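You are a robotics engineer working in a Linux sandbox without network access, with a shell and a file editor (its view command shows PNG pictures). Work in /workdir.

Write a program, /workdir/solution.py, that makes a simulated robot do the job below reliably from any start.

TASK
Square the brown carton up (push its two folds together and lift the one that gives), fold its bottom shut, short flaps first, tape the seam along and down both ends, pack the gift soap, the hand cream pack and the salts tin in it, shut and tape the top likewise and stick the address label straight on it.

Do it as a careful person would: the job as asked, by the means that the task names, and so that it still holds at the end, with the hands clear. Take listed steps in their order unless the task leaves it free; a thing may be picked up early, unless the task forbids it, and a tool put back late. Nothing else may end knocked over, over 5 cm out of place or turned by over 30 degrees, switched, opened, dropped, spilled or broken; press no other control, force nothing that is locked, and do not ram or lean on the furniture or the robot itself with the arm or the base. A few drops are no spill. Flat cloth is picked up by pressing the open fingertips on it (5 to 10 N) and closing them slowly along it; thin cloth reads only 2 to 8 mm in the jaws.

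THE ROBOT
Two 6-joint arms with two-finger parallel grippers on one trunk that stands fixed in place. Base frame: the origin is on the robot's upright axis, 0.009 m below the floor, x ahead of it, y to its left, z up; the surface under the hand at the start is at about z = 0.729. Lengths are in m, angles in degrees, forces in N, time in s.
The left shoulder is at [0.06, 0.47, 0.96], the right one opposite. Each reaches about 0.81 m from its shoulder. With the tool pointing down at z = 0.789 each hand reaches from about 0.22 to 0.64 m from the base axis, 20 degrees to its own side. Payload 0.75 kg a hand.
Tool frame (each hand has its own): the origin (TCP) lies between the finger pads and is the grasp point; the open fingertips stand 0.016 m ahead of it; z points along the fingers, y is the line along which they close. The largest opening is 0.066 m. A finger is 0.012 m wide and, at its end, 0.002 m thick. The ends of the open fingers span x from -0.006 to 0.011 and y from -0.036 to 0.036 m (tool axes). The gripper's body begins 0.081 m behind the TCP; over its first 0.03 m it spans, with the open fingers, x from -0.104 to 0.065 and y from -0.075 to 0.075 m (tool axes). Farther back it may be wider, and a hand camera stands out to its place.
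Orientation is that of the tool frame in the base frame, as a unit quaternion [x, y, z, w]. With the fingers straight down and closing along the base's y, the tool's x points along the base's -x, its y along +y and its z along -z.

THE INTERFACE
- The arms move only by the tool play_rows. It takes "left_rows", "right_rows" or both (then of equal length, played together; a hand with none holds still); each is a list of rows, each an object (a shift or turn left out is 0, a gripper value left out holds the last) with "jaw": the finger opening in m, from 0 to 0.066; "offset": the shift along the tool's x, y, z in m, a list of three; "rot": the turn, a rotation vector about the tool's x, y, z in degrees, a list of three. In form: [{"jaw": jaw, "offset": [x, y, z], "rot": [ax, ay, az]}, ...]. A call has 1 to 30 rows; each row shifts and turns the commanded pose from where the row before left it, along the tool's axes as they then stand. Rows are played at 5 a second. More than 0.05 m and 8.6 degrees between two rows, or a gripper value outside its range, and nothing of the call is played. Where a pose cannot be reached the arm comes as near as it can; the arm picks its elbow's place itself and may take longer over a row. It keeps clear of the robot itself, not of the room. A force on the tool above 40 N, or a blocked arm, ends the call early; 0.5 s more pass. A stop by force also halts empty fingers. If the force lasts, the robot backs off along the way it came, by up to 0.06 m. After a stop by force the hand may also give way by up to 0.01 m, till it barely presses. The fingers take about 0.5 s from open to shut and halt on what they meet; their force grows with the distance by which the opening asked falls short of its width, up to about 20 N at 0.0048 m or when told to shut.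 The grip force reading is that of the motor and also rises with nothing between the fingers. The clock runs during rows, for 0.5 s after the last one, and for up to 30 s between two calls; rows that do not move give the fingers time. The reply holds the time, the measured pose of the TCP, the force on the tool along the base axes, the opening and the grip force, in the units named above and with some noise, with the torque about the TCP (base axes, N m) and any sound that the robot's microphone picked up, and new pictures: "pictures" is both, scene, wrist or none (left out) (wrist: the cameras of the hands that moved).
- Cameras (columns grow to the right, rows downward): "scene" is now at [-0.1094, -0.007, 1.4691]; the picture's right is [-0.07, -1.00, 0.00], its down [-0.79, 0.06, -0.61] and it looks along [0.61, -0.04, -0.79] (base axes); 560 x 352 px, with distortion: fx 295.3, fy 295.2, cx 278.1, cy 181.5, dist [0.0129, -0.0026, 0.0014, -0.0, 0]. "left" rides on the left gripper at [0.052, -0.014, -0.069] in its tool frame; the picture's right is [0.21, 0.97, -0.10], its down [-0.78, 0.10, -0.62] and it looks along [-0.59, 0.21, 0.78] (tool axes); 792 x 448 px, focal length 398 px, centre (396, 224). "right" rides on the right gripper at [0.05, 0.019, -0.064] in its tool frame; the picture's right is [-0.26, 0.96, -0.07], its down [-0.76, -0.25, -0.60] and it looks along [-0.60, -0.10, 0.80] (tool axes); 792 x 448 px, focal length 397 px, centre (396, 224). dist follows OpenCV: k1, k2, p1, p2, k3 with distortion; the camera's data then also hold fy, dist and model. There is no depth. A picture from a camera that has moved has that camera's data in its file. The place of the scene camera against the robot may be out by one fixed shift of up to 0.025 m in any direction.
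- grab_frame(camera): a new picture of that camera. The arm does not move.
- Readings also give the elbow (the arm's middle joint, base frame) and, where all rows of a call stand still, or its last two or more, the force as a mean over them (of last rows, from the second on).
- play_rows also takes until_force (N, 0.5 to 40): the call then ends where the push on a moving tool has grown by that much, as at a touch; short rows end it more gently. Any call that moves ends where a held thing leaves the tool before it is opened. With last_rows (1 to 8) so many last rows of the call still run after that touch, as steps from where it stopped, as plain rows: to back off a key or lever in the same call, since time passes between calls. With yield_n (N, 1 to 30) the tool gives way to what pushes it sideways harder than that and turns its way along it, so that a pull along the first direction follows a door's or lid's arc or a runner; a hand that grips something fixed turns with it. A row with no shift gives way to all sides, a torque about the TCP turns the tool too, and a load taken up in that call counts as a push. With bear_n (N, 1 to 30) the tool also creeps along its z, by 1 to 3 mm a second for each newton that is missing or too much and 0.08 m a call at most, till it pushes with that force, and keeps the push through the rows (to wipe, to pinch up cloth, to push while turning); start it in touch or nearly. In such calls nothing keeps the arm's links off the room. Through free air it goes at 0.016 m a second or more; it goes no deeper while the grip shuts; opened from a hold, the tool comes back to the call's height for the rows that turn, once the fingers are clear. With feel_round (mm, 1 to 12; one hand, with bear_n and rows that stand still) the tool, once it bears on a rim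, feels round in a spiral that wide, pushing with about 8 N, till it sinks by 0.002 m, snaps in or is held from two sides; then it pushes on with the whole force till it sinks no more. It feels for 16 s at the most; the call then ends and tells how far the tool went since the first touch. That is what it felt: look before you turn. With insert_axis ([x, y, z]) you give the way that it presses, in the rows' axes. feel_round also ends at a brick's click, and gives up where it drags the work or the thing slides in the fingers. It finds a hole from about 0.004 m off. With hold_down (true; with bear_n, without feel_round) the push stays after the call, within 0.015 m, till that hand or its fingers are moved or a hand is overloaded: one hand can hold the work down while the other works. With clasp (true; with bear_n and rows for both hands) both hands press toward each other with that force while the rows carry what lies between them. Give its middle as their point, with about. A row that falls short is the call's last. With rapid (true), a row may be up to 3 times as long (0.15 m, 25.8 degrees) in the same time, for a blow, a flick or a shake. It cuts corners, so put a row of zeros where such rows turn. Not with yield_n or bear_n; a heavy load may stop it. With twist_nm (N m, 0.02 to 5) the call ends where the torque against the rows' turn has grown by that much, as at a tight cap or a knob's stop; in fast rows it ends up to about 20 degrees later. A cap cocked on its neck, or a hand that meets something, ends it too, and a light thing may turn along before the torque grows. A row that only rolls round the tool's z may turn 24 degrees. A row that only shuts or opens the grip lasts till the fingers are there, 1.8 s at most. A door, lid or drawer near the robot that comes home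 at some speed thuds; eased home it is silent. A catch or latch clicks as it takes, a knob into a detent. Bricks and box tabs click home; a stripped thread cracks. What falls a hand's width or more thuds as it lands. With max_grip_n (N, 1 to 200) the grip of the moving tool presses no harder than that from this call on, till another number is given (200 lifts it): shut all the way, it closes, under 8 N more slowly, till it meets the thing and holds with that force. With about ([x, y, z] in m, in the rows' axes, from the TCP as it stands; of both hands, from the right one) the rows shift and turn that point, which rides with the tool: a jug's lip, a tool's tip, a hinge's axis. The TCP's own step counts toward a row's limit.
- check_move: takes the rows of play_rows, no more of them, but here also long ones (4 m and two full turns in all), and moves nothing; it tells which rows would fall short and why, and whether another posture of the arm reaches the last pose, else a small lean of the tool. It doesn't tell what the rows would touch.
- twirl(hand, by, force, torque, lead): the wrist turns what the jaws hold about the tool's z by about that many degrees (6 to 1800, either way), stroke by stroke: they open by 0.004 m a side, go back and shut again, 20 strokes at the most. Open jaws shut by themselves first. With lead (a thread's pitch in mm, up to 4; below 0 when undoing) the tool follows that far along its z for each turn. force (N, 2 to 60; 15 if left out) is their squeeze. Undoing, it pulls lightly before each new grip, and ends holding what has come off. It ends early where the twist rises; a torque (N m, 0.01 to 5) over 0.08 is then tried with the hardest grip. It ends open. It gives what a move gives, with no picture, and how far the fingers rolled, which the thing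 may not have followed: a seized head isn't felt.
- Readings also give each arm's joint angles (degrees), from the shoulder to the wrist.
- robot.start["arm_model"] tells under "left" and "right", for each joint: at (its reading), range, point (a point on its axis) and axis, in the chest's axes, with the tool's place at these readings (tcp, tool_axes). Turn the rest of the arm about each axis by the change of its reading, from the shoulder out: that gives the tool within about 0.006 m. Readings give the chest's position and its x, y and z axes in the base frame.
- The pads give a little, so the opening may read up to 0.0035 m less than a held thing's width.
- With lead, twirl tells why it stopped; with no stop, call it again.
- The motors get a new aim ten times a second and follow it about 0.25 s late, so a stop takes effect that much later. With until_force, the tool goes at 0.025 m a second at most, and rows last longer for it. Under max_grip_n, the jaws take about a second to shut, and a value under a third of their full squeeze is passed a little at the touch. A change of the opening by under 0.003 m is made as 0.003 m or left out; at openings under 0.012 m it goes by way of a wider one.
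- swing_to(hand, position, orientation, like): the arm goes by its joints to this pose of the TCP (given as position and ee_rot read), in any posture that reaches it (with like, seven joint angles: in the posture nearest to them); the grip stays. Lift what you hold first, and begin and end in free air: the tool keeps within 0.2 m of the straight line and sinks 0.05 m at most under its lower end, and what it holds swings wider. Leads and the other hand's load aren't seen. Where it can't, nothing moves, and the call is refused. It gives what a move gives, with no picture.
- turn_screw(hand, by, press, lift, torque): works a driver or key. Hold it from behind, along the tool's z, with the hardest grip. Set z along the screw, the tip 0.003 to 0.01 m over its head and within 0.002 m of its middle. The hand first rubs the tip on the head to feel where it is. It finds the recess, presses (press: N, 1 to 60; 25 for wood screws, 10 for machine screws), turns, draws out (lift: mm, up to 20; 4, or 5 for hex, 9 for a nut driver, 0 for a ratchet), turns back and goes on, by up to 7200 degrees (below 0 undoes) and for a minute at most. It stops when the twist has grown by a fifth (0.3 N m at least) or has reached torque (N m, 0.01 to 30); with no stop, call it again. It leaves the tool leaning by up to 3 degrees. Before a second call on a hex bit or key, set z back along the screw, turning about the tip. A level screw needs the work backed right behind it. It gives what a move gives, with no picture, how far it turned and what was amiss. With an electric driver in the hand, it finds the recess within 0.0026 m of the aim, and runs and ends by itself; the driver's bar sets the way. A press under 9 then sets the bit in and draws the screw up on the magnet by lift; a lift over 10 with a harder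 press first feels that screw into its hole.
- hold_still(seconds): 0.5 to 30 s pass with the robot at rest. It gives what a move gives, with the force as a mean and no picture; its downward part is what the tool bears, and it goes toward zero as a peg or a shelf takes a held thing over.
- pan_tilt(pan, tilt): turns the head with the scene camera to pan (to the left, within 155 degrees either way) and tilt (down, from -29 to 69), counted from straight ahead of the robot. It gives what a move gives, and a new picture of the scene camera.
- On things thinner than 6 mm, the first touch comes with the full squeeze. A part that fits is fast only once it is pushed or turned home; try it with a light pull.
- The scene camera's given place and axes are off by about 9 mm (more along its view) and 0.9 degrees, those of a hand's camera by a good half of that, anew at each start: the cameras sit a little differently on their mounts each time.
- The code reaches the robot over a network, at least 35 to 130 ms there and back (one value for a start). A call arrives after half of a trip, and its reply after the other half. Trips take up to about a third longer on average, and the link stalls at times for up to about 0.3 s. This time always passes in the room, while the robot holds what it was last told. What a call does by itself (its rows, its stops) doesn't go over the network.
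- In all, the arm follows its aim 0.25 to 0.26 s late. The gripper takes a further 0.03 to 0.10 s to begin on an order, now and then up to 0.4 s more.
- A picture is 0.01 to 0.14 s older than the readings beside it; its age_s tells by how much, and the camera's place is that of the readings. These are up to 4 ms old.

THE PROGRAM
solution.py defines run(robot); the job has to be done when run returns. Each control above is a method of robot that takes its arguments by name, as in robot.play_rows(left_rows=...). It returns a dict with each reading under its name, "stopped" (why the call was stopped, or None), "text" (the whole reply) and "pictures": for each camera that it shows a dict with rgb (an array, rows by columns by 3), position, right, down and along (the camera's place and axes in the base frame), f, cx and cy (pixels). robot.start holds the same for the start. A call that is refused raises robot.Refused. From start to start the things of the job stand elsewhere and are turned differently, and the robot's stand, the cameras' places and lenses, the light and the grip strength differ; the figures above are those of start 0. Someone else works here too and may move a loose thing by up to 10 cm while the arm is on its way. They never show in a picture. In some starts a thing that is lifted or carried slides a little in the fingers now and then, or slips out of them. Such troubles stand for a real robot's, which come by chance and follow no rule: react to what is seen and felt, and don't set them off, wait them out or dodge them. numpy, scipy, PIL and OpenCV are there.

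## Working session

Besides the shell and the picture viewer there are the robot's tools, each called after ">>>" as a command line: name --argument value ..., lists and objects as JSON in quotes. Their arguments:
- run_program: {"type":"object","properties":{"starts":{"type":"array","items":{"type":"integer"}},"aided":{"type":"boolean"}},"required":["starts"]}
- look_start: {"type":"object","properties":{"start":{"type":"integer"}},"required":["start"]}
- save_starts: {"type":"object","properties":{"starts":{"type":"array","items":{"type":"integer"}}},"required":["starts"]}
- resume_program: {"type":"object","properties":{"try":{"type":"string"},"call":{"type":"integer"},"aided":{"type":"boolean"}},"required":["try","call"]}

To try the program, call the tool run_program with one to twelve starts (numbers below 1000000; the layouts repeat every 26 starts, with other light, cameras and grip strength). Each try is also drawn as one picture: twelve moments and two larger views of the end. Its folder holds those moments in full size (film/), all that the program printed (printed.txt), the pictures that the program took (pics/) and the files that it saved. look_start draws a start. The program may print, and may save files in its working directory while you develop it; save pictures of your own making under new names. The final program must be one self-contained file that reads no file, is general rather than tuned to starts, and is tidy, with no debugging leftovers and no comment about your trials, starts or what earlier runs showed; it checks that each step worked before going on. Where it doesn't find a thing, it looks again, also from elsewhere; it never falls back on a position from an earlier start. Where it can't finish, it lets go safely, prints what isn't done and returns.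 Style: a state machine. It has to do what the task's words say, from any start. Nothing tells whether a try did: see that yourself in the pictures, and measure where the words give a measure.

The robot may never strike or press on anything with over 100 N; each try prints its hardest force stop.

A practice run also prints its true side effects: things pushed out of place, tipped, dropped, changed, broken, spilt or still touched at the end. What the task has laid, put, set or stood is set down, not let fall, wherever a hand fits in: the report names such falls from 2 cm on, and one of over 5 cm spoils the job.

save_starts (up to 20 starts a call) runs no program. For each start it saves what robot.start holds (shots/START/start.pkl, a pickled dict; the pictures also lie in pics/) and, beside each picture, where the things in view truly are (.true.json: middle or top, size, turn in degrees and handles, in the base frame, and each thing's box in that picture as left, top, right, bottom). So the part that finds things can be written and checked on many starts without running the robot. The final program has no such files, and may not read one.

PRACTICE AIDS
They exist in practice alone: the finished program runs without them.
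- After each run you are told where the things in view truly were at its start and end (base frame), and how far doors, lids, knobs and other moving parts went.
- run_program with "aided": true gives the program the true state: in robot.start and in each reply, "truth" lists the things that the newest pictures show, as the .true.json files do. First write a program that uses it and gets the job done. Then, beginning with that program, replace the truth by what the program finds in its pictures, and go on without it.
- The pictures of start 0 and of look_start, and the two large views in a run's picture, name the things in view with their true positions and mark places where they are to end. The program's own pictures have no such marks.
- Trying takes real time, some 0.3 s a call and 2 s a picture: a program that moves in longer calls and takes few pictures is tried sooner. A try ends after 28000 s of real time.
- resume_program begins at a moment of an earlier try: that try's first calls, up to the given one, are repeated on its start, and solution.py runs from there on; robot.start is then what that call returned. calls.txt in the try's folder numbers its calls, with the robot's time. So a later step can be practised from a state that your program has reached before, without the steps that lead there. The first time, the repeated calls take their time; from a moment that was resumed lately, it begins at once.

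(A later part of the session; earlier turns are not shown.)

```bash
cd /workdir && ls && wc -l src/* dev/* && cat src/10_geometry.py src/20_arms.py
```

```text
__pycache__
dev
dry.py
lg
mk.py
off.py
old
pics
rec.py
runs
shots
show.py
solution.py
src
start0
tmp
trk.py
  101 src/10_geometry.py
  241 src/20_arms.py
  186 src/30_eyes.py
   37 src/40_things.py
  226 src/60_job.py
   72 dev/aid.py
   89 dev/devtools.py
  137 dev/harness.py
  108 dev/kin.py
  122 dev/look.py
  155 dev/motion.py
   11 dev/nocal.py
   27 dev/x.py
   25 dev/x1.py
   43 dev/x2.py
   17 dev/x3.py
   33 dev/x_flip.py
   33 dev/x_stroke.py
 1663 total
"""Makes up a gift parcel: squares, closes and tapes a carton, packs it, shuts it and labels it."""
import itertools
import math

import cv2
import numpy as np
from scipy import ndimage, optimize, sparse, spatial
from scipy.sparse.csgraph import connected_components
from scipy.spatial.transform import Rotation

# ---------------------------------------------------------------- geometry

EX, EY, EZ = np.eye(3)


class Trouble(Exception):
    """A step cannot go on as it is."""


def vec(*values):
    return np.array(values, float)


def unit(v):
    return np.asarray(v, float) / np.linalg.norm(v)


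def sin(degrees):
    return math.sin(math.radians(degrees))


def cos(degrees):
    return math.cos(math.radians(degrees))


def wrap(degrees, period=360.0):
    return (degrees + period / 2) % period - period / 2


def heading(v):
    return math.degrees(math.atan2(v[1], v[0]))


def level(degrees):
    return vec(cos(degrees), sin(degrees), 0)


def lean(toward, degrees):
    """Straight down, tipped toward a level direction."""
    return toward * sin(degrees) - EZ * cos(degrees)


def spin(vector):
    """Rotation matrix of a rotation vector in degrees."""
    return cv2.Rodrigues(np.radians(np.asarray(vector, float)))[0]


def turn(axis, degrees):
    return spin(unit(axis) * degrees)


def rotvec(R):
    return np.degrees(Rotation.from_matrix(R).as_rotvec())


def pose(p=(0, 0, 0), R=np.eye(3)):
    T = np.eye(4)
    T[:3, :3], T[:3, 3] = R, p
    return T


def inverse(T):
    return pose(-T[:3, :3].T @ T[:3, 3], T[:3, :3].T)


def apply(T, points):
    return np.asarray(points, float) @ T[:3, :3].T + T[:3, 3]


def shifted(T, by):
    return pose(T[:3, 3] + by, T[:3, :3])


def between(A, B, share, point=(0, 0, 0)):
    """A pose on the way from A to B, on which a point that rides with them goes straight."""
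    R = A[:3, :3] @ spin(rotvec(A[:3, :3].T @ B[:3, :3]) * share)
    return placed((1 - share) * apply(A, point) + share * apply(B, point), R, point)


def placed(p, R, point):
    """The pose with axes R that has its own point at p."""
    return pose(p - R @ np.asarray(point, float), R)


def tool_axes(fingers, closing):
    """Tool orientation from the way the fingers point and the line they close along."""
    z = unit(fingers)
    y = unit(closing - z * np.dot(closing, z))
    return np.column_stack([np.cross(y, z), y, z])


# ---------------------------------------------------------------- the arms

SIDE = {"left": 1.0, "right": -1.0}
OTHER = {"left": "right", "right": "left"}
UPPER_ARM, UPPER_BEND, FOREARM, HAND = math.hypot(0.3, 0.06), math.atan2(0.06, 0.3), 0.3, 0.2
JOINT_RANGE = np.array([[-175, 175], [-104, 70], [2, 178], [-175, 175], [-105, 126], [-175, 175]], float)
JOINT_DRAG = vec(0.12, 0.55, 0.35, 0.15, 0.26, 0.22)  # degrees by which friction holds a joint back
JOINT_GIVE = vec(0.75, 0.2, 0.25, 1.5, 0.7, 5.0)  # degrees that a joint gives for each N m
USUAL_POSTURE = vec(0, 0, 90, 0, 120, 0)
TIP = vec(0, 0, 0.016)
OPEN = 0.066
NO_PUSH = np.zeros(3)


def shoulder(hand):
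    return vec(0.06, 0.47 * SIDE[hand], 0.9602)


def linkage(hand, q):
    """Tool pose, joint axes and a point on each axis, for six joint angles."""
    s = -SIDE[hand]
    waist = turn(EZ, s * q[0])
    fore = waist @ turn(EY, q[1] + q[2])
    rolled = fore @ turn(EZ, s * q[3])
    R = rolled @ turn(EY, q[4]) @ turn(EZ, s * q[5])
    elbow = shoulder(hand) + waist @ turn(EY, q[1]) @ vec(0.06, 0, 0.3)
    wrist = elbow + FOREARM * fore[:, 2]
    axes = np.array([s * EZ, waist[:, 1], waist[:, 1], s * fore[:, 2], rolled[:, 1], s * R[:, 2]])
    return pose(wrist + HAND * R[:, 2], R), axes, np.array([shoulder(hand)] * 2 + [elbow] + [wrist] * 3)


def forward(hand, q):
    return linkage(hand, q)[0]


def postures(hand, T, margin=0.0):
    """The sets of joint angles (elbow up) that reach a tool pose."""
    s = -SIDE[hand]
    w = T[:3, 3] - HAND * T[:3, 2] - shoulder(hand)
    d = np.linalg.norm(w)
    if not 0.1 < d < UPPER_ARM + FOREARM - 0.003:
        return []
    slant = math.atan2(math.hypot(w[0], w[1]), w[2])
    upper = slant - math.acos((UPPER_ARM ** 2 + d * d - FOREARM ** 2) / (2 * UPPER_ARM * d))
    fore = slant + math.acos((FOREARM ** 2 + d * d - UPPER_ARM ** 2) / (2 * FOREARM * d))
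    arm = [s * heading(w), math.degrees(upper - UPPER_BEND), math.degrees(fore - upper + UPPER_BEND)]
    M = (turn(EZ, heading(w)) @ turn(EY, math.degrees(fore))).T @ T[:3, :3]
    bend = math.degrees(math.acos(np.clip(M[2, 2], -1, 1)))
    a, b = heading(M[:, 2]), heading((-M[2, 0], M[2, 1]))
    both = vec(*arm, s * a, bend, s * b), vec(*arm, s * wrap(a + 180), -bend, s * wrap(b + 180))
    return [q for q in both if joint_margin(q) > margin]


def joint_margin(q):
    return min((q - JOINT_RANGE[:, 0]).min(), (JOINT_RANGE[:, 1] - q).min())


def within_reach(hand, T, point=TIP, reach=0.58):
    """The pose, leant about a point of the tool toward the shoulder as far as the arm needs it."""
    p = apply(T, point)
    for _ in range(90):
        wrist = T[:3, 3] - HAND * T[:3, 2]
        if np.linalg.norm(wrist - shoulder(hand)) < reach:
            break
        T = placed(p, turn(np.cross(wrist - p, shoulder(hand) - p), 1) @ T[:3, :3], point)
    return T


def joint_sag(hand, q, push):
    """How far each joint gives under the arm's weight and the tool's push (force and torque)."""
    T, axes, points = linkage(hand, q)
    masses = (0.7, points[2], 2), (1.5, points[3], 3), (1.0, points[3] + 0.1 * T[:3, 2], 6), (-1.0, points[3], 3)
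    weight = sum(m * np.cross(axes, p - points)[:, 2] * (np.arange(6) < n) for m, p, n in masses)
    torque = np.cross(axes, T[:3, 3] - points) @ push[:3] + axes @ push[3:]
    return -weight * vec(0, 1.36, 0.9, 5, 2.5, 0) - JOINT_GIVE * torque


class Arm:
    """What is known of one arm: its readings, its aim and the command that leads it there."""

    def __init__(self, hand, reading):
        self.hand = hand
        self.zero = np.zeros(6)  # true joint angles less the readings
        self.base = np.eye(4)  # how the whole arm leans about its shoulder
        self.drag, self.push, self.trim = np.zeros((3, 6))
        self.read(reading)
        self.jaw = self.opening
        self.restart()

    def read(self, reply):
        field = lambda name: reply[f"{self.hand}_{name}"]
        self.read_joints = np.delete(np.array(field("joint angles"), float), 2)
        self.read_pose = pose(field("position"), Rotation.from_quat(field("ee_rot")).as_matrix())
        self.opening = field("opening")

    def restart(self):
        """Takes the place where the arm stands for its aim."""
        self.aim, self.aim_joints, self.command = self.pose, self.joints, self.read_pose
        self.drag, self.push = np.zeros((2, 6))

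    @property
    def joints(self):
        return self.read_joints + self.zero

    @property
    def pose(self):
        return self.misreading(self.read_joints) @ self.read_pose

    def reach(self, q):
        return self.base @ forward(self.hand, q)

    def posture(self, T, like):
        options = postures(self.hand, inverse(self.base) @ T)
        if not options:
            raise Trouble(f"the {self.hand} arm cannot reach {np.round(T[:3, 3], 3)}")
        return min(options, key=lambda q: np.abs(q - like).sum())

    def misreading(self, read_joints):
        """Takes the tool, and all that rides on it, from where it is read to where it is."""
        return self.reach(read_joints + self.zero) @ inverse(forward(self.hand, read_joints))

    def lead(self, q):
        """The joint angles to command so that the joints come to rest at q."""
        self.drag = np.clip(self.drag + 4 * (q - self.aim_joints), -JOINT_DRAG, JOINT_DRAG)
        self.aim, self.aim_joints = self.reach(q), q
        return q - self.zero + self.drag + self.trim - joint_sag(self.hand, q, self.push)

    def plan(self, path):
        q, plan = self.aim_joints, []
        for T in path:
            before, q = q, self.posture(T, q)
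            if np.abs(q - before).max() > 45: DEV.log("JUMP", self.hand, before, q)  #D
            plan.append(q)
        return plan

    def row(self, q, push):
        self.push = push
        before, self.command = self.command, forward(self.hand, self.lead(q))
        step = inverse(before) @ self.command
        return {"offset": step[:3, 3].tolist(), "rot": rotvec(step[:3, :3]).tolist()}


class Arms(dict):
    """Both arms, moved to absolute tool poses. Arguments for the hands are dicts by hand."""

    def __init__(self, robot):
        super().__init__({hand: Arm(hand, robot.start) for hand in SIDE})
        self.robot = robot
        self.heard = ""

    def call(self, control, **arguments):
        try:
            reply = getattr(self.robot, control)(**arguments)
        except self.robot.Refused as refusal:
            raise Trouble(str(refusal)) from refusal
        for hand, arm in self.items():
            if hand + "_position" in reply:
                arm.read(reply)
        self.heard += str(reply.get("heard") or "")
        return reply

    def wait(self, seconds):
        self.call("hold_still", seconds=seconds)

    def swing(self, hand, T, like=USUAL_POSTURE):
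        """A move through free air, after which the command is known afresh."""
        arm = self[hand]
        arm.trim = np.zeros(6)
        q = arm.lead(arm.posture(T, like))
        arm.command = forward(hand, q)
        self.call("swing_to", hand=hand, position=arm.command[:3, 3].tolist(), like=np.insert(q, 2, 0).tolist(),
                  orientation=Rotation.from_matrix(arm.command[:3, :3]).as_quat().tolist())

    def play(self, paths, jaws=None, push=None, **options):
        """Plays one pose a row, while each tool's push (force, or force and torque) goes to its new value."""
        count = max(map(len, paths.values()))
        plans, pushes = {}, {}
        for hand, path in paths.items():
            plans[hand] = self[hand].plan(list(path) + [path[-1]] * (count - len(path)))
            goal = np.r_[(push or {}).get(hand, self[hand].push), NO_PUSH][:6]
            pushes[hand] = np.linspace(self[hand].push, goal, count + 1)[1:]
        for first in range(0, count, 30):
            span = range(first, min(count, first + 30))
            rows = {hand + "_rows": [self[hand].row(plans[hand][i], pushes[hand][i]) for i in span] for hand in paths}
            for hand, width in (jaws or {}).items():
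                if first == 0 and width != self[hand].jaw:
                    rows[hand + "_rows"][0]["jaw"] = self[hand].jaw = float(width)
            stop = self.call("play_rows", **rows, **options)["stopped"]
            if stop:
                for hand in paths:
                    self[hand].restart()
                raise Trouble(stop)

    def move(self, goals, speed=0.12, turning=35.0, point=(0, 0, 0), least=1, **options):
        """Goes straight to a pose, or through a list of poses in step with the other hand."""
        goals = {hand: [g] if isinstance(g, np.ndarray) else list(g) for hand, g in goals.items()}
        at = {hand: self[hand].aim for hand in goals}
        paths = {hand: [] for hand in goals}
        for k in range(max(map(len, goals.values()))):
            to = {hand: g[min(k, len(g) - 1)] for hand, g in goals.items()}
            steps = [inverse(at[hand]) @ to[hand] for hand in goals]
            seconds = max(max(np.linalg.norm(s[:3, 3]) / speed, np.linalg.norm(rotvec(s[:3, :3])) / turning) for s in steps)
            count = max(least, math.ceil(5 * seconds - 1e-6))
            for hand in goals:
                paths[hand] += [between(at[hand], to[hand], (i + 1) / count, point) for i in range(count)]
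            at = to
        self.play(paths, **options)

    def glide(self, goals, like=None, pace=5.0, **options):
        """Goes to a pose by the joints, in the posture nearest to like."""
        for hand in goals:
            self[hand].trim = np.zeros(6)
        ends = {hand: self[hand].posture(T, (like or {}).get(hand, USUAL_POSTURE)) for hand, T in goals.items()}
        count = max(math.ceil(np.linalg.norm(q - self[hand].aim_joints) / pace) for hand, q in ends.items()) + 1
        self.play({hand: [self[hand].reach(q) for q in np.linspace(self[hand].aim_joints, end, count + 1)[1:]]
                   for hand, end in ends.items()}, **options)

    def press(self, push, rows=4):
        """Changes the push of the tools where they are."""
        self.play({hand: [self[hand].aim] * rows for hand in push}, push=push)

    def grip(self, hand, width, rows=1, **options):
        self[hand].jaw = width
        self.call("play_rows", **{hand + "_rows": [{"jaw": float(width)}] * rows}, **options)
        return self[hand].opening

    def settle(self, *hands, tolerance=0.0015):
        """In free air: trims the commands till the tools are at their aims."""
        for _ in range(3):
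            off = [self[hand] for hand in hands if np.linalg.norm((self[hand].pose - self[hand].aim)[:3, 3]) > tolerance]
            if not off:
                break
            for arm in off:
                error = arm.aim_joints - arm.joints
                turned = (error * arm.drag < 0) & (np.abs(error) > 0.1)
                arm.trim = arm.trim + np.where(error * arm.drag > 0, error, 0)
                arm.drag = np.where(turned, 0.8 * np.sign(error) * JOINT_DRAG, arm.drag)
            self.play({arm.hand: [arm.aim] * 2 for arm in off})
        DEV.state("settle", hands)  #D
```

```bash
cd /workdir && cat src/00* src/30_eyes.py src/40_things.py src/60_job.py
```

```text
# ---------------------------------------------------------------- the cameras and their calibration

SURVEY_POSTURES = [[10, -5, 105, 5, 80, -50], [40, 25, 70, 0, 55, -135], [70, 35, 70, -50, 75, -145],
                   [70, 45, 55, -60, 75, -95], [60, -10, 135, -90, 25, -85], [80, 10, 115, -60, 80, -15],
                   [60, 35, 50, 5, 100, 35], [55, 0, 115, 10, 40, 55], [15, 0, 125, 80, 20, 105], [30, 35, 75, 60, 80, 30]]
# How far the joints' zeros, a hand camera's mount and the arm's lean, and the scene camera's mount, may be out.
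ARM_SPREAD = vec(0.5, 0.5, 0.5, 2.5, 2.5, 2.5, 0.003, 0.003, 0.005, 0.3, 0.3, 0.3, 0.5, 0.5)
HEAD_SPREAD = vec(0.008, 0.008, 0.012, 0.8, 0.8, 0.8)


class View:
    """A picture without lens distortion, and the place of its camera."""

    def __init__(self, camera, picture, joints=None):
        self.camera, self.joints = camera, joints
        self.lens = np.array([[picture["f"], 0, picture["cx"]], [0, picture.get("fy", picture["f"]), picture["cy"]], [0, 0, 1]])
        self.rgb = np.ascontiguousarray(picture["rgb"])
        if "dist" in picture:
            self.rgb = cv2.undistort(self.rgb, self.lens, np.array(picture["dist"], float))
        axes = np.column_stack([picture["right"], picture["down"], picture["along"]])
        self.given = self.place = pose(picture["position"], Rotation.from_matrix(axes).as_matrix())

    def project(self, points):
        seen = apply(inverse(self.place), points) @ self.lens.T
        return seen[..., :2] / np.maximum(seen[..., 2:], 0.01)

    def rays(self, pixels):
        flat = (np.asarray(pixels, float) - self.lens[:2, 2]) / np.diag(self.lens)[:2]
        return np.concatenate([flat, np.ones_like(flat[..., :1])], -1) @ self.place[:3, :3].T

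    def hit(self, pixels, z):
        """Where the pixels' rays come to a height."""
        rays = self.rays(pixels)
        return self.place[:3, 3] + rays * (z - self.place[2, 3]) / np.minimum(rays[..., 2:], -1e-3)

    def flatten(self, image, plane, size, step):
        """The image as it lies on the x-y plane of a pose: x along the columns, the origin in the middle."""
        x, y = np.meshgrid(*[np.arange(-s / 2, s / 2 + step / 2, step) for s in size])
        pixels = self.project(apply(plane, np.dstack([x, y, 0 * x]))).astype(np.float32)
        return cv2.remap(image, pixels[..., 0], pixels[..., 1], cv2.INTER_LINEAR)


def landmarks(view, mask, table):
    """Distinct spots of a picture, found as it is and as seen from above: directions and descriptors."""
    grey = cv2.cvtColor(view.rgb, cv2.COLOR_RGB2GRAY)
    sift = cv2.SIFT_create(1500, contrastThreshold=0.012)
    plane, size, step = pose((0.55, 0, table), turn(EX, 180)), vec(0.8, 1.4), 0.001
    top_mask = cv2.erode((view.flatten(mask * 255, plane, size, step) == 255).astype(np.uint8), np.ones((9, 9)))
    spots, looks = sift.detectAndCompute(grey, mask)
    top_spots, top_looks = sift.detectAndCompute(view.flatten(cv2.GaussianBlur(grey, (0, 0), 0.7), plane, size, step), top_mask)
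    pixels = [s.pt for s in spots] + [view.project(apply(plane, [*(vec(*s.pt) * step - size / 2), 0])) for s in top_spots]
    looks = np.vstack([np.zeros((0, 128), np.float32)] + [d for d in (looks, top_looks) if d is not None])
    return (np.reshape(pixels, (-1, 2)) - view.lens[:2, 2]) / np.diag(view.lens)[:2], np.sqrt(looks / looks.sum(1, keepdims=True))


def chain_landmarks(found):
    """Matches landmarks across the pictures; gives each sighting's picture, direction, point and descriptor."""
    first = np.cumsum([0] + [len(directions) for directions, _ in found])
    links = []
    for i, j in itertools.combinations([k for k, (directions, _) in enumerate(found) if len(directions) > 20], 2):
        alike = found[i][1] @ found[j][1].T
        a, b = np.arange(len(alike)), alike.argmax(1)
        best, mutual = alike[a, b], alike.max(0)[b] == alike[a, b]
        alike[a, b] = 0
        sure = mutual & (1 - best < 0.6 * (1 - alike.max(1)))
        a, b = a[sure], b[sure]
        if len(a) >= 20:
            agree = cv2.findEssentialMat(found[i][0][a], found[j][0][b], np.eye(3), cv2.RANSAC, 0.999, 0.003)[1]
            if agree is not None and agree.sum() >= 18:
                links += list(np.c_[a + first[i], b + first[j]][agree.ravel() > 0])
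    if len(links) < 500:
        raise Trouble("the pictures have too little in common to calibrate the arms")
    graph = sparse.coo_matrix((np.ones(len(links)), np.transpose(links)), shape=(first[-1],) * 2)
    point = connected_components(graph, directed=False)[1]
    kept = np.bincount(point)[point] >= 3
    picture = np.repeat(np.arange(len(found)), np.diff(first))
    directions, looks = map(np.vstack, zip(*found))
    return picture[kept], directions[kept], np.unique(point[kept], return_inverse=True)[1], looks[kept]


def gather(shape, index, values):
    total = np.zeros(tuple(shape) + values.shape[1:])
    np.add.at(total, index, values)
    return total


def bundle_adjust(places, spread, picture, direction, point):
    """Fits the landmarks and the parameters of places(), which gives all camera poses, to the sightings.

    Gives the parameters, and for each sighting its landmark's place and whether that is sound."""
    x = np.zeros(len(spread))
    V = places(x)
    n, m = len(V), point.max() + 1
    rays = np.einsum("nij,nj->ni", V[picture, :3, :3], np.c_[direction, np.ones(len(point))])
    rays /= np.linalg.norm(rays, axis=1, keepdims=True)
    across = np.eye(3) - 0.999 * rays[:, :, None] * rays[:, None, :]
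    X = np.linalg.solve(gather([m], point, across), gather([m], point, across @ (V[picture, :3, 3] + 0.4 * rays)[..., None]))
    for scale in (30, 20, 10, 5, 3, 2, 1, 1, 0.7, 0.7):
        back = np.linalg.inv(places(x))
        D = np.array([(back @ places(x + d))[:, [0, 1, 2, 2, 0, 1], [3, 3, 3, 1, 2, 0]].ravel() for d in np.eye(len(x)) * 1e-4]).T / 1e-4
        seen = (back[picture, :3, :3] @ X[point])[..., 0] + back[picture, :3, 3]
        depth = np.maximum(seen[:, 2:], 0.03)
        miss = 400 * (direction - seen[:, :2] / depth)
        error = np.linalg.norm(miss, axis=1)
        weight = ((seen[:, 2] > 0.03) / (1 + (error / scale) ** 2) ** 0.75)[:, None, None]
        J = np.concatenate([np.tile(np.eye(2), (len(point), 1, 1)), -(seen[:, :2] / depth)[..., None]], 2) * weight * 400 / depth[..., None]
        by_view = np.concatenate([-J, np.cross(J, seen[:, None])], 2)
        by_point = J @ back[picture, :3, :3]
        view_t, point_t, miss = by_view.transpose(0, 2, 1), by_point.transpose(0, 2, 1), miss[..., None] * weight
        doubt = np.linalg.inv(gather([m], point, point_t @ by_point) + 30 * np.eye(3))
        pull = gather([m], point, point_t @ miss)
        W = gather([m, n], (point, picture), view_t @ by_point).reshape(m, 6 * n, 3)
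        S = sparse.block_diag(gather([n], picture, view_t @ by_view)).toarray() - np.tensordot(W @ doubt, W, ([0, 2], [0, 2]))
        g = gather([n], picture, view_t @ miss).ravel() - (W @ (doubt @ pull)).sum(0).ravel()
        step = np.linalg.solve(D.T @ S @ D / 10 + np.diag(spread ** -2.0), D.T @ g / 10 - x / spread ** 2)
        x, X = x + step, X + doubt @ (pull - ((D @ step) @ W)[..., None])
    if np.median(error) > 1.2:
        raise Trouble("the pictures do not agree on the arms' calibration")
    DEV.log("ba", len(point), m, np.percentile(error, [25, 50, 75]), np.bincount(picture[error < 1], minlength=n))  #D
    return x, X[point, :, 0], (error < 1.5) & (np.trace(doubt, axis1=1, axis2=2) < 0.004 ** 2)[point]


class Eyes:
    """Takes pictures whose cameras stand where the calibration puts them."""

    def __init__(self, arms):
        self.arms = arms
        self.mount = {camera: np.eye(4) for camera in ("left", "right", "scene")}  # true camera in the given one
        self.on_tool = {}

    def place(self, view):
        view.place = view.given @ self.mount[view.camera]
        if view.camera in SIDE:
            view.place = self.arms[view.camera].misreading(view.joints) @ view.place
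        return view.place

    def look(self, camera):
        picture = self.arms.call("grab_frame", camera=camera)["pictures"][camera]
        view = View(camera, picture, self.arms[camera].read_joints if camera in SIDE else None)
        self.place(view)
        return view

    def calibrate(self, views, scene, table):
        """Finds the joints' zeros, the arms' lean and the cameras' mounts from pictures of the table."""
        arms, masks = self.arms, {}
        for hand in SIDE:
            usual = np.median([v.rgb.max(2) for v in views if v.camera == hand], axis=0).astype(np.uint8)
            masks[hand] = cv2.erode((cv2.medianBlur(usual, 15) > 0.4 * np.percentile(usual, 70)).astype(np.uint8), np.ones((17, 17)))

        def places(x):
            for hand, own in zip(SIDE, x.reshape(2, -1)):
                arms[hand].zero, self.mount[hand] = own[:6], pose(own[6:9], spin(own[9:12]))
                arms[hand].base = placed(shoulder(hand), spin([*own[12:], 0]), shoulder(hand))
            return np.array([self.place(view) for view in views])

        *sightings, looks = chain_landmarks([landmarks(view, masks[view.camera], table) for view in views])
        x, points, sound = bundle_adjust(places, np.tile(ARM_SPREAD, 2), *sightings)
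        places(x)
        DEV.log("cal", *[fmt(v * np.r_[[1] * 6, [1e3] * 3, [1] * 5], 1) for v in x.reshape(2, -1)]); DEV.keep["points"] = np.unique(points[sound], axis=0)  #D
        for view in views:
            self.on_tool[view.camera] = inverse(arms[view.camera].reach(view.joints + arms[view.camera].zero)) @ view.place
        for arm in arms.values():
            arm.aim_joints = arm.aim_joints + arm.zero
            arm.aim = arm.reach(arm.aim_joints)
        self.calibrate_scene(scene, table, points[sound], looks[sound])

    def calibrate_scene(self, view, table, points, looks):
        directions, own = landmarks(view, np.ones(view.rgb.shape[:2], np.uint8), table)
        pixels = directions * np.diag(view.lens)[:2] + view.lens[:2, 2]
        alike, x = own @ looks.T, np.zeros(6)

        def misfit(x):
            self.mount["scene"] = pose(x[:3], spin(x[3:]))
            self.place(view)
            miss = view.project(points[b]) - pixels[a]
            return np.r_[(miss / np.sqrt(1 + (miss ** 2).sum(1, keepdims=True) * (3 / window) ** 2)).ravel(), x / HEAD_SPREAD]

        for window in (25, 10, 5, 3):
            near = alike * (spatial.distance.cdist(pixels, view.project(points)) < window)
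            a = np.flatnonzero(near.max(1) > 0.88)
            b = near.argmax(1)[a]
            x = optimize.least_squares(misfit, x, x_scale=HEAD_SPREAD).x
        misfit(x)
        DEV.log("scene", len(a), fmt(x * np.r_[[1e3] * 3, 1, 1, 1], 1), np.percentile(np.linalg.norm(view.project(points[b]) - pixels[a], axis=1), [25, 50, 75]))  #D


# ---------------------------------------------------------------- the things

LONG, SHORT, TALL, FLAP, CARD = 0.22, 0.15, 0.101, 0.075, 0.0035
FAR, LEFT, NEAR, RIGHT = range(4)
LOWER, UPPER = range(2)
GOODS = ("gift soap", "hand cream pack", "salts tin")
ROLLER, ROLLER_RADIUS = vec(0.141, -0.050, 0), 0.0123  # in the gun's frame: x to its nose, y toward the roll


class Carton:
    """The carton's walls and flaps. Its x runs along the long walls and its z along the tube."""

    def __init__(self, place, angle):
        self.place, self.angle = place, angle
        self.flaps = np.zeros((2, 4))  # how far each is folded in, by end and side

    @property
    def middle(self):
        return self.place[:3, 3]

    def corners(self):
        """The creases between the walls, half way along the tube; side k runs from corner k to the next."""
        across = SHORT / 2 * level(180 - self.angle)
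        return apply(self.place, [a * LONG / 2 * EX + b * across for a, b in ((1, -1), (1, 1), (-1, 1), (-1, -1))])

    def hinge(self, side, end=UPPER):
        """The frame of a flap's hinge: x inward, z out of the tube."""
        a, b = self.corners()[[side, (side + 1) % 4]]
        inward, out = unit(np.cross(self.place[:3, 2], b - a)), self.place[:3, 2] * (2 * end - 1)
        height = TALL / 2 - CARD * (side in (NEAR, FAR))
        return pose((a + b) / 2 + height * out, np.column_stack([inward, np.cross(out, inward), out]))

    def top(self):
        """The frame of the shut upper face."""
        return self.place @ pose((0, 0, TALL / 2 + CARD / 2))


# ---------------------------------------------------------------- the job

WORK_PLACE = vec(0.39, -0.02, 0)
SHORT_FLAP_YAW, TAPING_YAW = -60.0, -22.0
WALL_GRASP = pose((0, -SHORT / 2 - CARD / 2, 0.047), tool_axes(-EZ, EY))
GUN_GRASP = pose((-0.036, -0.018, -0.006), tool_axes(lean(EX, 42), -EY))
GUN_WEIGHT = 3.5
OUTER, INNER = 1, -1
FOLDING_PATH = ((0.0, 0.058, 2), (0.015, 0.056, 6), (0.03, 0.05, 6), (0.045, 0.037, 4), (0.055, 0.015, 1), (0.055, -0.003, 0))


def rest_pose(hand):
    return pose((0.3, 0.55 * SIDE[hand], 1.05), tool_axes(-EZ, EY))


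def fingertip(hand, which):
    """The tip of an open hand's finger that is farther from (OUTER) or nearer to (INNER) the other hand."""
    return TIP + which * SIDE[hand] * OPEN / 2 * EY


def facing(hand, inward, slant):
    return tool_axes(lean(inward, slant), -SIDE[hand] * inward)


def at_flap(hand, hinge, finger, inward, up, along=0.0, slant=28.0):
    """A fingertip at a place given in the frame of a flap's hinge, with the hand leaning away from the carton."""
    T = hinge @ placed(vec(inward, along, up), facing(hand, EX, slant), fingertip(hand, finger))
    return within_reach(hand, T, fingertip(hand, finger))


class Job:
    """The state machine: each state is a method that does one step, checks it and names the next state."""

    def __init__(self, robot):
        self.arms = Arms(robot)
        self.eyes = Eyes(self.arms)
        self.table = 0.725
        self.carton = None
        self.packed = []
        self.state = "calibrate"

    # ------------------------------------------------------------ moves that several states use

    def watching(self, hand, target, distance=0.3, height=0.32):
        """A pose beside and above a point, from which the hand's camera sees it over the fingers."""
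        toward = unit((target - vec(0.25, 0.47 * SIDE[hand], 0)) * (1, 1, 0))
        p = vec(*(target - distance * toward)[:2], self.table + height)
        slant = math.degrees(math.atan2(distance + 0.06, p[2] + 0.05 - target[2])) - 45
        return pose(p, tool_axes(lean(toward, slant), np.cross(EZ, toward)))

    def stand_back(self, *hands):
        self.arms.glide({hand: self.watching(hand, self.carton.middle) for hand in hands or SIDE}, pace=6.0)

    def calibrate(self):
        for hand in SIDE:
            self.arms.swing(hand, rest_pose(hand))
        self.arms.call("pan_tilt", pan=0, tilt=50)
        scene, views = self.eyes.look("scene"), []
        for hand in SIDE:
            for q in SURVEY_POSTURES:
                self.arms.swing(hand, forward(hand, q), like=q)
                self.arms.wait(0.5)
                views.append(self.eyes.look(hand))
            self.arms.swing(hand, rest_pose(hand))
        self.eyes.calibrate(views, scene, self.table)
        self.survey(views, scene)
        return "make_room"

    # ------------------------------------------------------------ squaring the carton up

    def make_room(self):
        """Slides the flat carton till a finger fits beside each fold."""
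        arms = self.arms
        self.stand_back()
        carton = self.see_carton("left", "right")
        left_fold, _, right_fold, _ = carton.corners()
        along = carton.place[:3, 0]
        left_gap, right_gap = self.see_gaps()
        shift = min(0.035 - right_gap, (left_gap - right_gap) / 2 + 0.003) if right_gap < 0.03 else min(0, max(left_gap - 0.03, 0.03 - right_gap))
        DEV.log("gaps", left_gap, right_gap, shift)  #D
        if abs(shift) > 0.005:
            down = placed(vec(*(right_fold + 0.13 * along)[:2], self.table + 0.011), facing("right", along, 0), TIP)
            arms.glide({"right": within_reach("right", shifted(down, 0.08 * EZ))})
            down = within_reach("right", down)
            arms.move({"right": down}, speed=0.06)
            arms.press({"right": -6 * EZ})
            arms.move({"right": shifted(down, (shift + 0.003 * np.sign(shift)) * along)}, speed=0.02)
            arms.move({"right": shifted(arms["right"].aim, 0.08 * EZ)}, push={"right": NO_PUSH})
        return "square_up"

    def square_up(self):
        arms = self.arms
        self.stand_back()
        carton = self.see_carton("left", "right")
        left_fold = vec(*carton.corners()[0, :2], self.table)
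        along = carton.place[:3, 0]
        travel = np.clip(left_fold[1] - LONG / 2 + 0.03, 0.07, 0.125)
        floor = {hand: 0.0 for hand in SIDE}

        def left(angle, out, up, slant):
            back = out - travel * min(1.0, 1 - cos(angle))
            return placed(left_fold + (back + 0.003) * along + (up + floor["left"]) * EZ, facing("left", -along, slant), TIP)

        def right(angle, out, up, slant):
            back = LONG + SHORT * cos(angle) + travel * min(1.0, 1 - cos(angle)) + out
            p = left_fold - back * along + (SHORT * sin(angle) + up + floor["right"]) * EZ
            return within_reach("right", placed(p, facing("right", along, slant), fingertip("right", OUTER)), fingertip("right", OUTER), 0.59)

        arms.glide({"left": left(0, 0.006, 0.08, 13), "right": right(0, 0.007, 0.09, 22)}, jaws={"left": 0.0})
        arms.move({"left": left(0, 0.006, 0.015, 13), "right": right(0, 0.007, 0.02, 22)}, speed=0.06)
        arms.settle("left", "right")
        arms.move({"left": left(0, 0.006, -0.002, 13), "right": right(0, 0.007, -0.002, 22)}, speed=0.02, push={hand: -4 * EZ for hand in SIDE})
        floor = {"left": apply(arms["left"].pose, TIP)[2] - self.table, "right": apply(arms["right"].pose, fingertip("right", OUTER))[2] - self.table}
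        DEV.log("floor", floor["left"], floor["right"])  #D
        arms.move({"left": left(0, 0.006, 0.001, 13), "right": right(0, 0.007, 0.004, 22)}, least=3, push={hand: NO_PUSH for hand in SIDE})
        arms.move({"left": left(0, 0, 0.001, 13), "right": right(0, 0, 0.004, 22)}, speed=0.02)
        arms.press({"left": -14 * along - 2 * EZ, "right": 14 * along}, rows=8)
        DEV.st("pushed"); DEV.state("")  #D
        for angle, out, up, slant, left_up, left_slant, push in (
                (4, 0, 0.004, 22, 0.001, 13, 14), (10, 0, 0.004, 22, 0.001, 13, 12), (20, 0, 0.002, 22, 0.001, 13, 8),
                (30, 0, 0.0, 22, 0.001, 13, 5), (45, 0, -0.004, 18, 0.001, 15, 3), (60, 0.002, -0.007, 8, 0.001, 22, 2),
                (75, 0.004, -0.008, -5, 0.004, 30, 2), (85, 0.005, -0.008, -11, 0.015, 36, 2), (95, 0.005, -0.008, -13, 0.025, 44, 2)):
            arms.move({"left": left(angle, 0, left_up, left_slant), "right": right(angle, out, up, slant)}, speed=0.04,
                      push={"left": -push * along, "right": push * along})
            DEV.st("a%d" % angle); DEV.state("", ["right"])  #D
        arms.press({"right": along - 6 * EZ})
        arms.move({"left": [left(95, 0.03, 0.06, 44), left(95, 0.16, 0.2, 30)]}, push={"left": NO_PUSH})
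        DEV.st("alone")  #D
        arms.move({"right": [right(angle, 0.005, -0.008, -13) for angle in (105, 115, 125, 135)]}, speed=0.04)
        DEV.st("over"); DEV.state("", ["right"])  #D
        arms.wait(14)
        arms.move({"right": [right(angle, 0.008, 0, -10) for angle in (120, 105, 90, 75)] + [right(75, 0.01, 0.1, 10)]}, speed=0.05, push={"right": NO_PUSH})
        arms.grip("left", OPEN)
        DEV.st("free")  #D
        return "stand_up"

    def stand_up(self):
        arms = self.arms
        self.stand_back()
        carton = self.see_carton("left", "right")
        roof = pose(carton.corners()[1:3].mean(0), carton.place[:3, :3])

        def at(tilt, back):
            return roof @ pose((0, CARD / 2, -0.047 - back), turn(EX, tilt) @ tool_axes(EZ, -EY))

        arms.glide({"right": shifted(at(30, 0.11), 0.08 * EZ)})
        arms.move({"right": [at(30, 0.11), at(22, 0.06), at(10, 0.025), at(2, -0.002)]}, speed=0.06)
        arms.play({"right": [at(0, 0)] * 5}, jaws={"right": 0.0})
        DEV.st("pinch"); DEV.state("", ["right"])  #D
        lying = at(0, 0) @ inverse(WALL_GRASP)
        standing = pose(WORK_PLACE + (self.table + FLAP + TALL / 2 + 0.001) * EZ, turn(EZ, SHORT_FLAP_YAW))
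        way = [shifted(between(lying, standing, t), (0.05 - 0.03 * t + 0.05 * sin(180 * t)) * EZ) for t in np.linspace(0, 1, 9)]
        arms.move({"right": [K @ WALL_GRASP for K in way]}, speed=0.08, turning=30, push={"right": EZ})
        arms.move({"right": standing @ WALL_GRASP}, speed=0.03, push={"right": NO_PUSH})
        self.carton = Carton(standing, 180 - carton.angle)
        self.leave_wall()
        DEV.st("stands")  #D
        return "fold_short_flaps"

    def leave_wall(self):
        self.arms.grip("right", 0.04, rows=2)
        self.arms.move({"right": within_reach("right", shifted(self.arms["right"].aim, 0.13 * EZ))}, speed=0.08, jaws={"right": OPEN})

    def set_carton(self, yaw, place=WORK_PLACE):
        """Looks at the open carton, and moves it by its right wall if it stands awry."""
        arms = self.arms
        for _ in range(3):
            self.stand_back()
            carton = self.see_carton("left", "right")
            goal = pose(place + carton.middle[2] * EZ, turn(EZ, yaw))
            if np.linalg.norm(goal[:3, 3] - carton.middle) < 0.02 and abs(wrap(heading(carton.place[:, 0]) - yaw)) < 6:
                return carton
            grasp = shifted(carton.place @ WALL_GRASP, SHORT / 2 * cos(carton.angle) * carton.place[:3, 0])
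            arms.glide({"right": within_reach("right", shifted(grasp, 0.13 * EZ))})
            arms.move({"right": grasp}, speed=0.07)
            arms.grip("right", 0.0, rows=2)
            end = goal @ inverse(carton.place) @ grasp
            arms.move({"right": [shifted(grasp, 0.004 * EZ), shifted(end, 0.004 * EZ), end]}, speed=0.05, turning=20)
            carton.place = goal
            self.leave_wall()
            DEV.st("set")  #D
        raise Trouble("the carton does not stay where it is put")

    # ------------------------------------------------------------ folding an end shut

    def fold(self, hand, hinge, finger, path, along=0.0):
        """Pushes a flap over while the other hand backs the carton up."""
        other, inward = OTHER[hand], hinge[:3, 0]
        for r, up, push in path:
            self.arms.move({hand: at_flap(hand, hinge, finger, r, up, along), other: self.arms[other].aim}, speed=0.03,
                           push={hand: push * inward, other: -push * inward})
        DEV.st("folded")  #D

    def fold_pair(self, hinges, along=0.0):
        """Folds two opposite flaps in; each hand ends with one fingertip on its flap and one beside the wall."""
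        arms = self.arms
        left, right = (lambda *place, hand=hand: at_flap(hand, hinges[hand], *place, along) for hand in SIDE)
        arms.glide({"left": left(OUTER, -0.02, 0.11), "right": right(OUTER, -0.02, 0.11)})
        arms.move({"left": left(OUTER, -0.015, 0.058), "right": [right(OUTER, -0.02, 0.05), right(OUTER, -0.012, -0.005), right(OUTER, -0.004, -0.005)]}, speed=0.06)
        DEV.st("ready")  #D
        self.fold("left", hinges["left"], OUTER, FOLDING_PATH, along)
        arms.move({"left": [left(OUTER, 0.045, 0.03), left(OUTER, 0.0, 0.04), left(INNER, 0.045, 0.055), left(INNER, 0.05, 0.02), left(INNER, 0.055, -0.003)],
                   "right": [right(OUTER, -0.006, -0.005)] * 5}, speed=0.06)
        arms.move({"right": [right(OUTER, -0.02, 0.0), right(OUTER, -0.025, 0.08), right(INNER, -0.02, 0.11), right(INNER, -0.015, 0.058)]}, speed=0.08)
        DEV.st("caged")  #D
        self.fold("right", hinges["right"], INNER, FOLDING_PATH, along)

    def fold_short_flaps(self):
        arms = self.arms
        carton = self.set_carton(SHORT_FLAP_YAW)
        hinges = {"left": carton.hinge(NEAR), "right": carton.hinge(FAR)}
        self.fold_pair(hinges)
        deep = ((0.05, -0.02), (0.045, -0.035), (0.04, -0.045), (0.033, -0.055))[:2 if self.packed else 4]
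        arms.move({hand: [at_flap(hand, hinges[hand], INNER, *place) for place in deep] for hand in SIDE}, speed=0.04)
        DEV.st("over")  #D
        arms.wait(10)
        arms.move({hand: [at_flap(hand, hinges[hand], INNER, *place) for place in ((0.05, -0.02), (0.04, 0.05), (0.02, 0.14))] for hand in SIDE}, speed=0.08)
        DEV.st("shorts")  #D
        return "fold_long_flaps"

    def fold_long_flaps(self):
        arms = self.arms
        carton = self.set_carton(TAPING_YAW)
        hinges = {"left": carton.hinge(LEFT), "right": carton.hinge(RIGHT)}
        self.fold_pair(hinges, -0.02)
        return "hold_shut"cat: 'src/00*': No such file or directory
```

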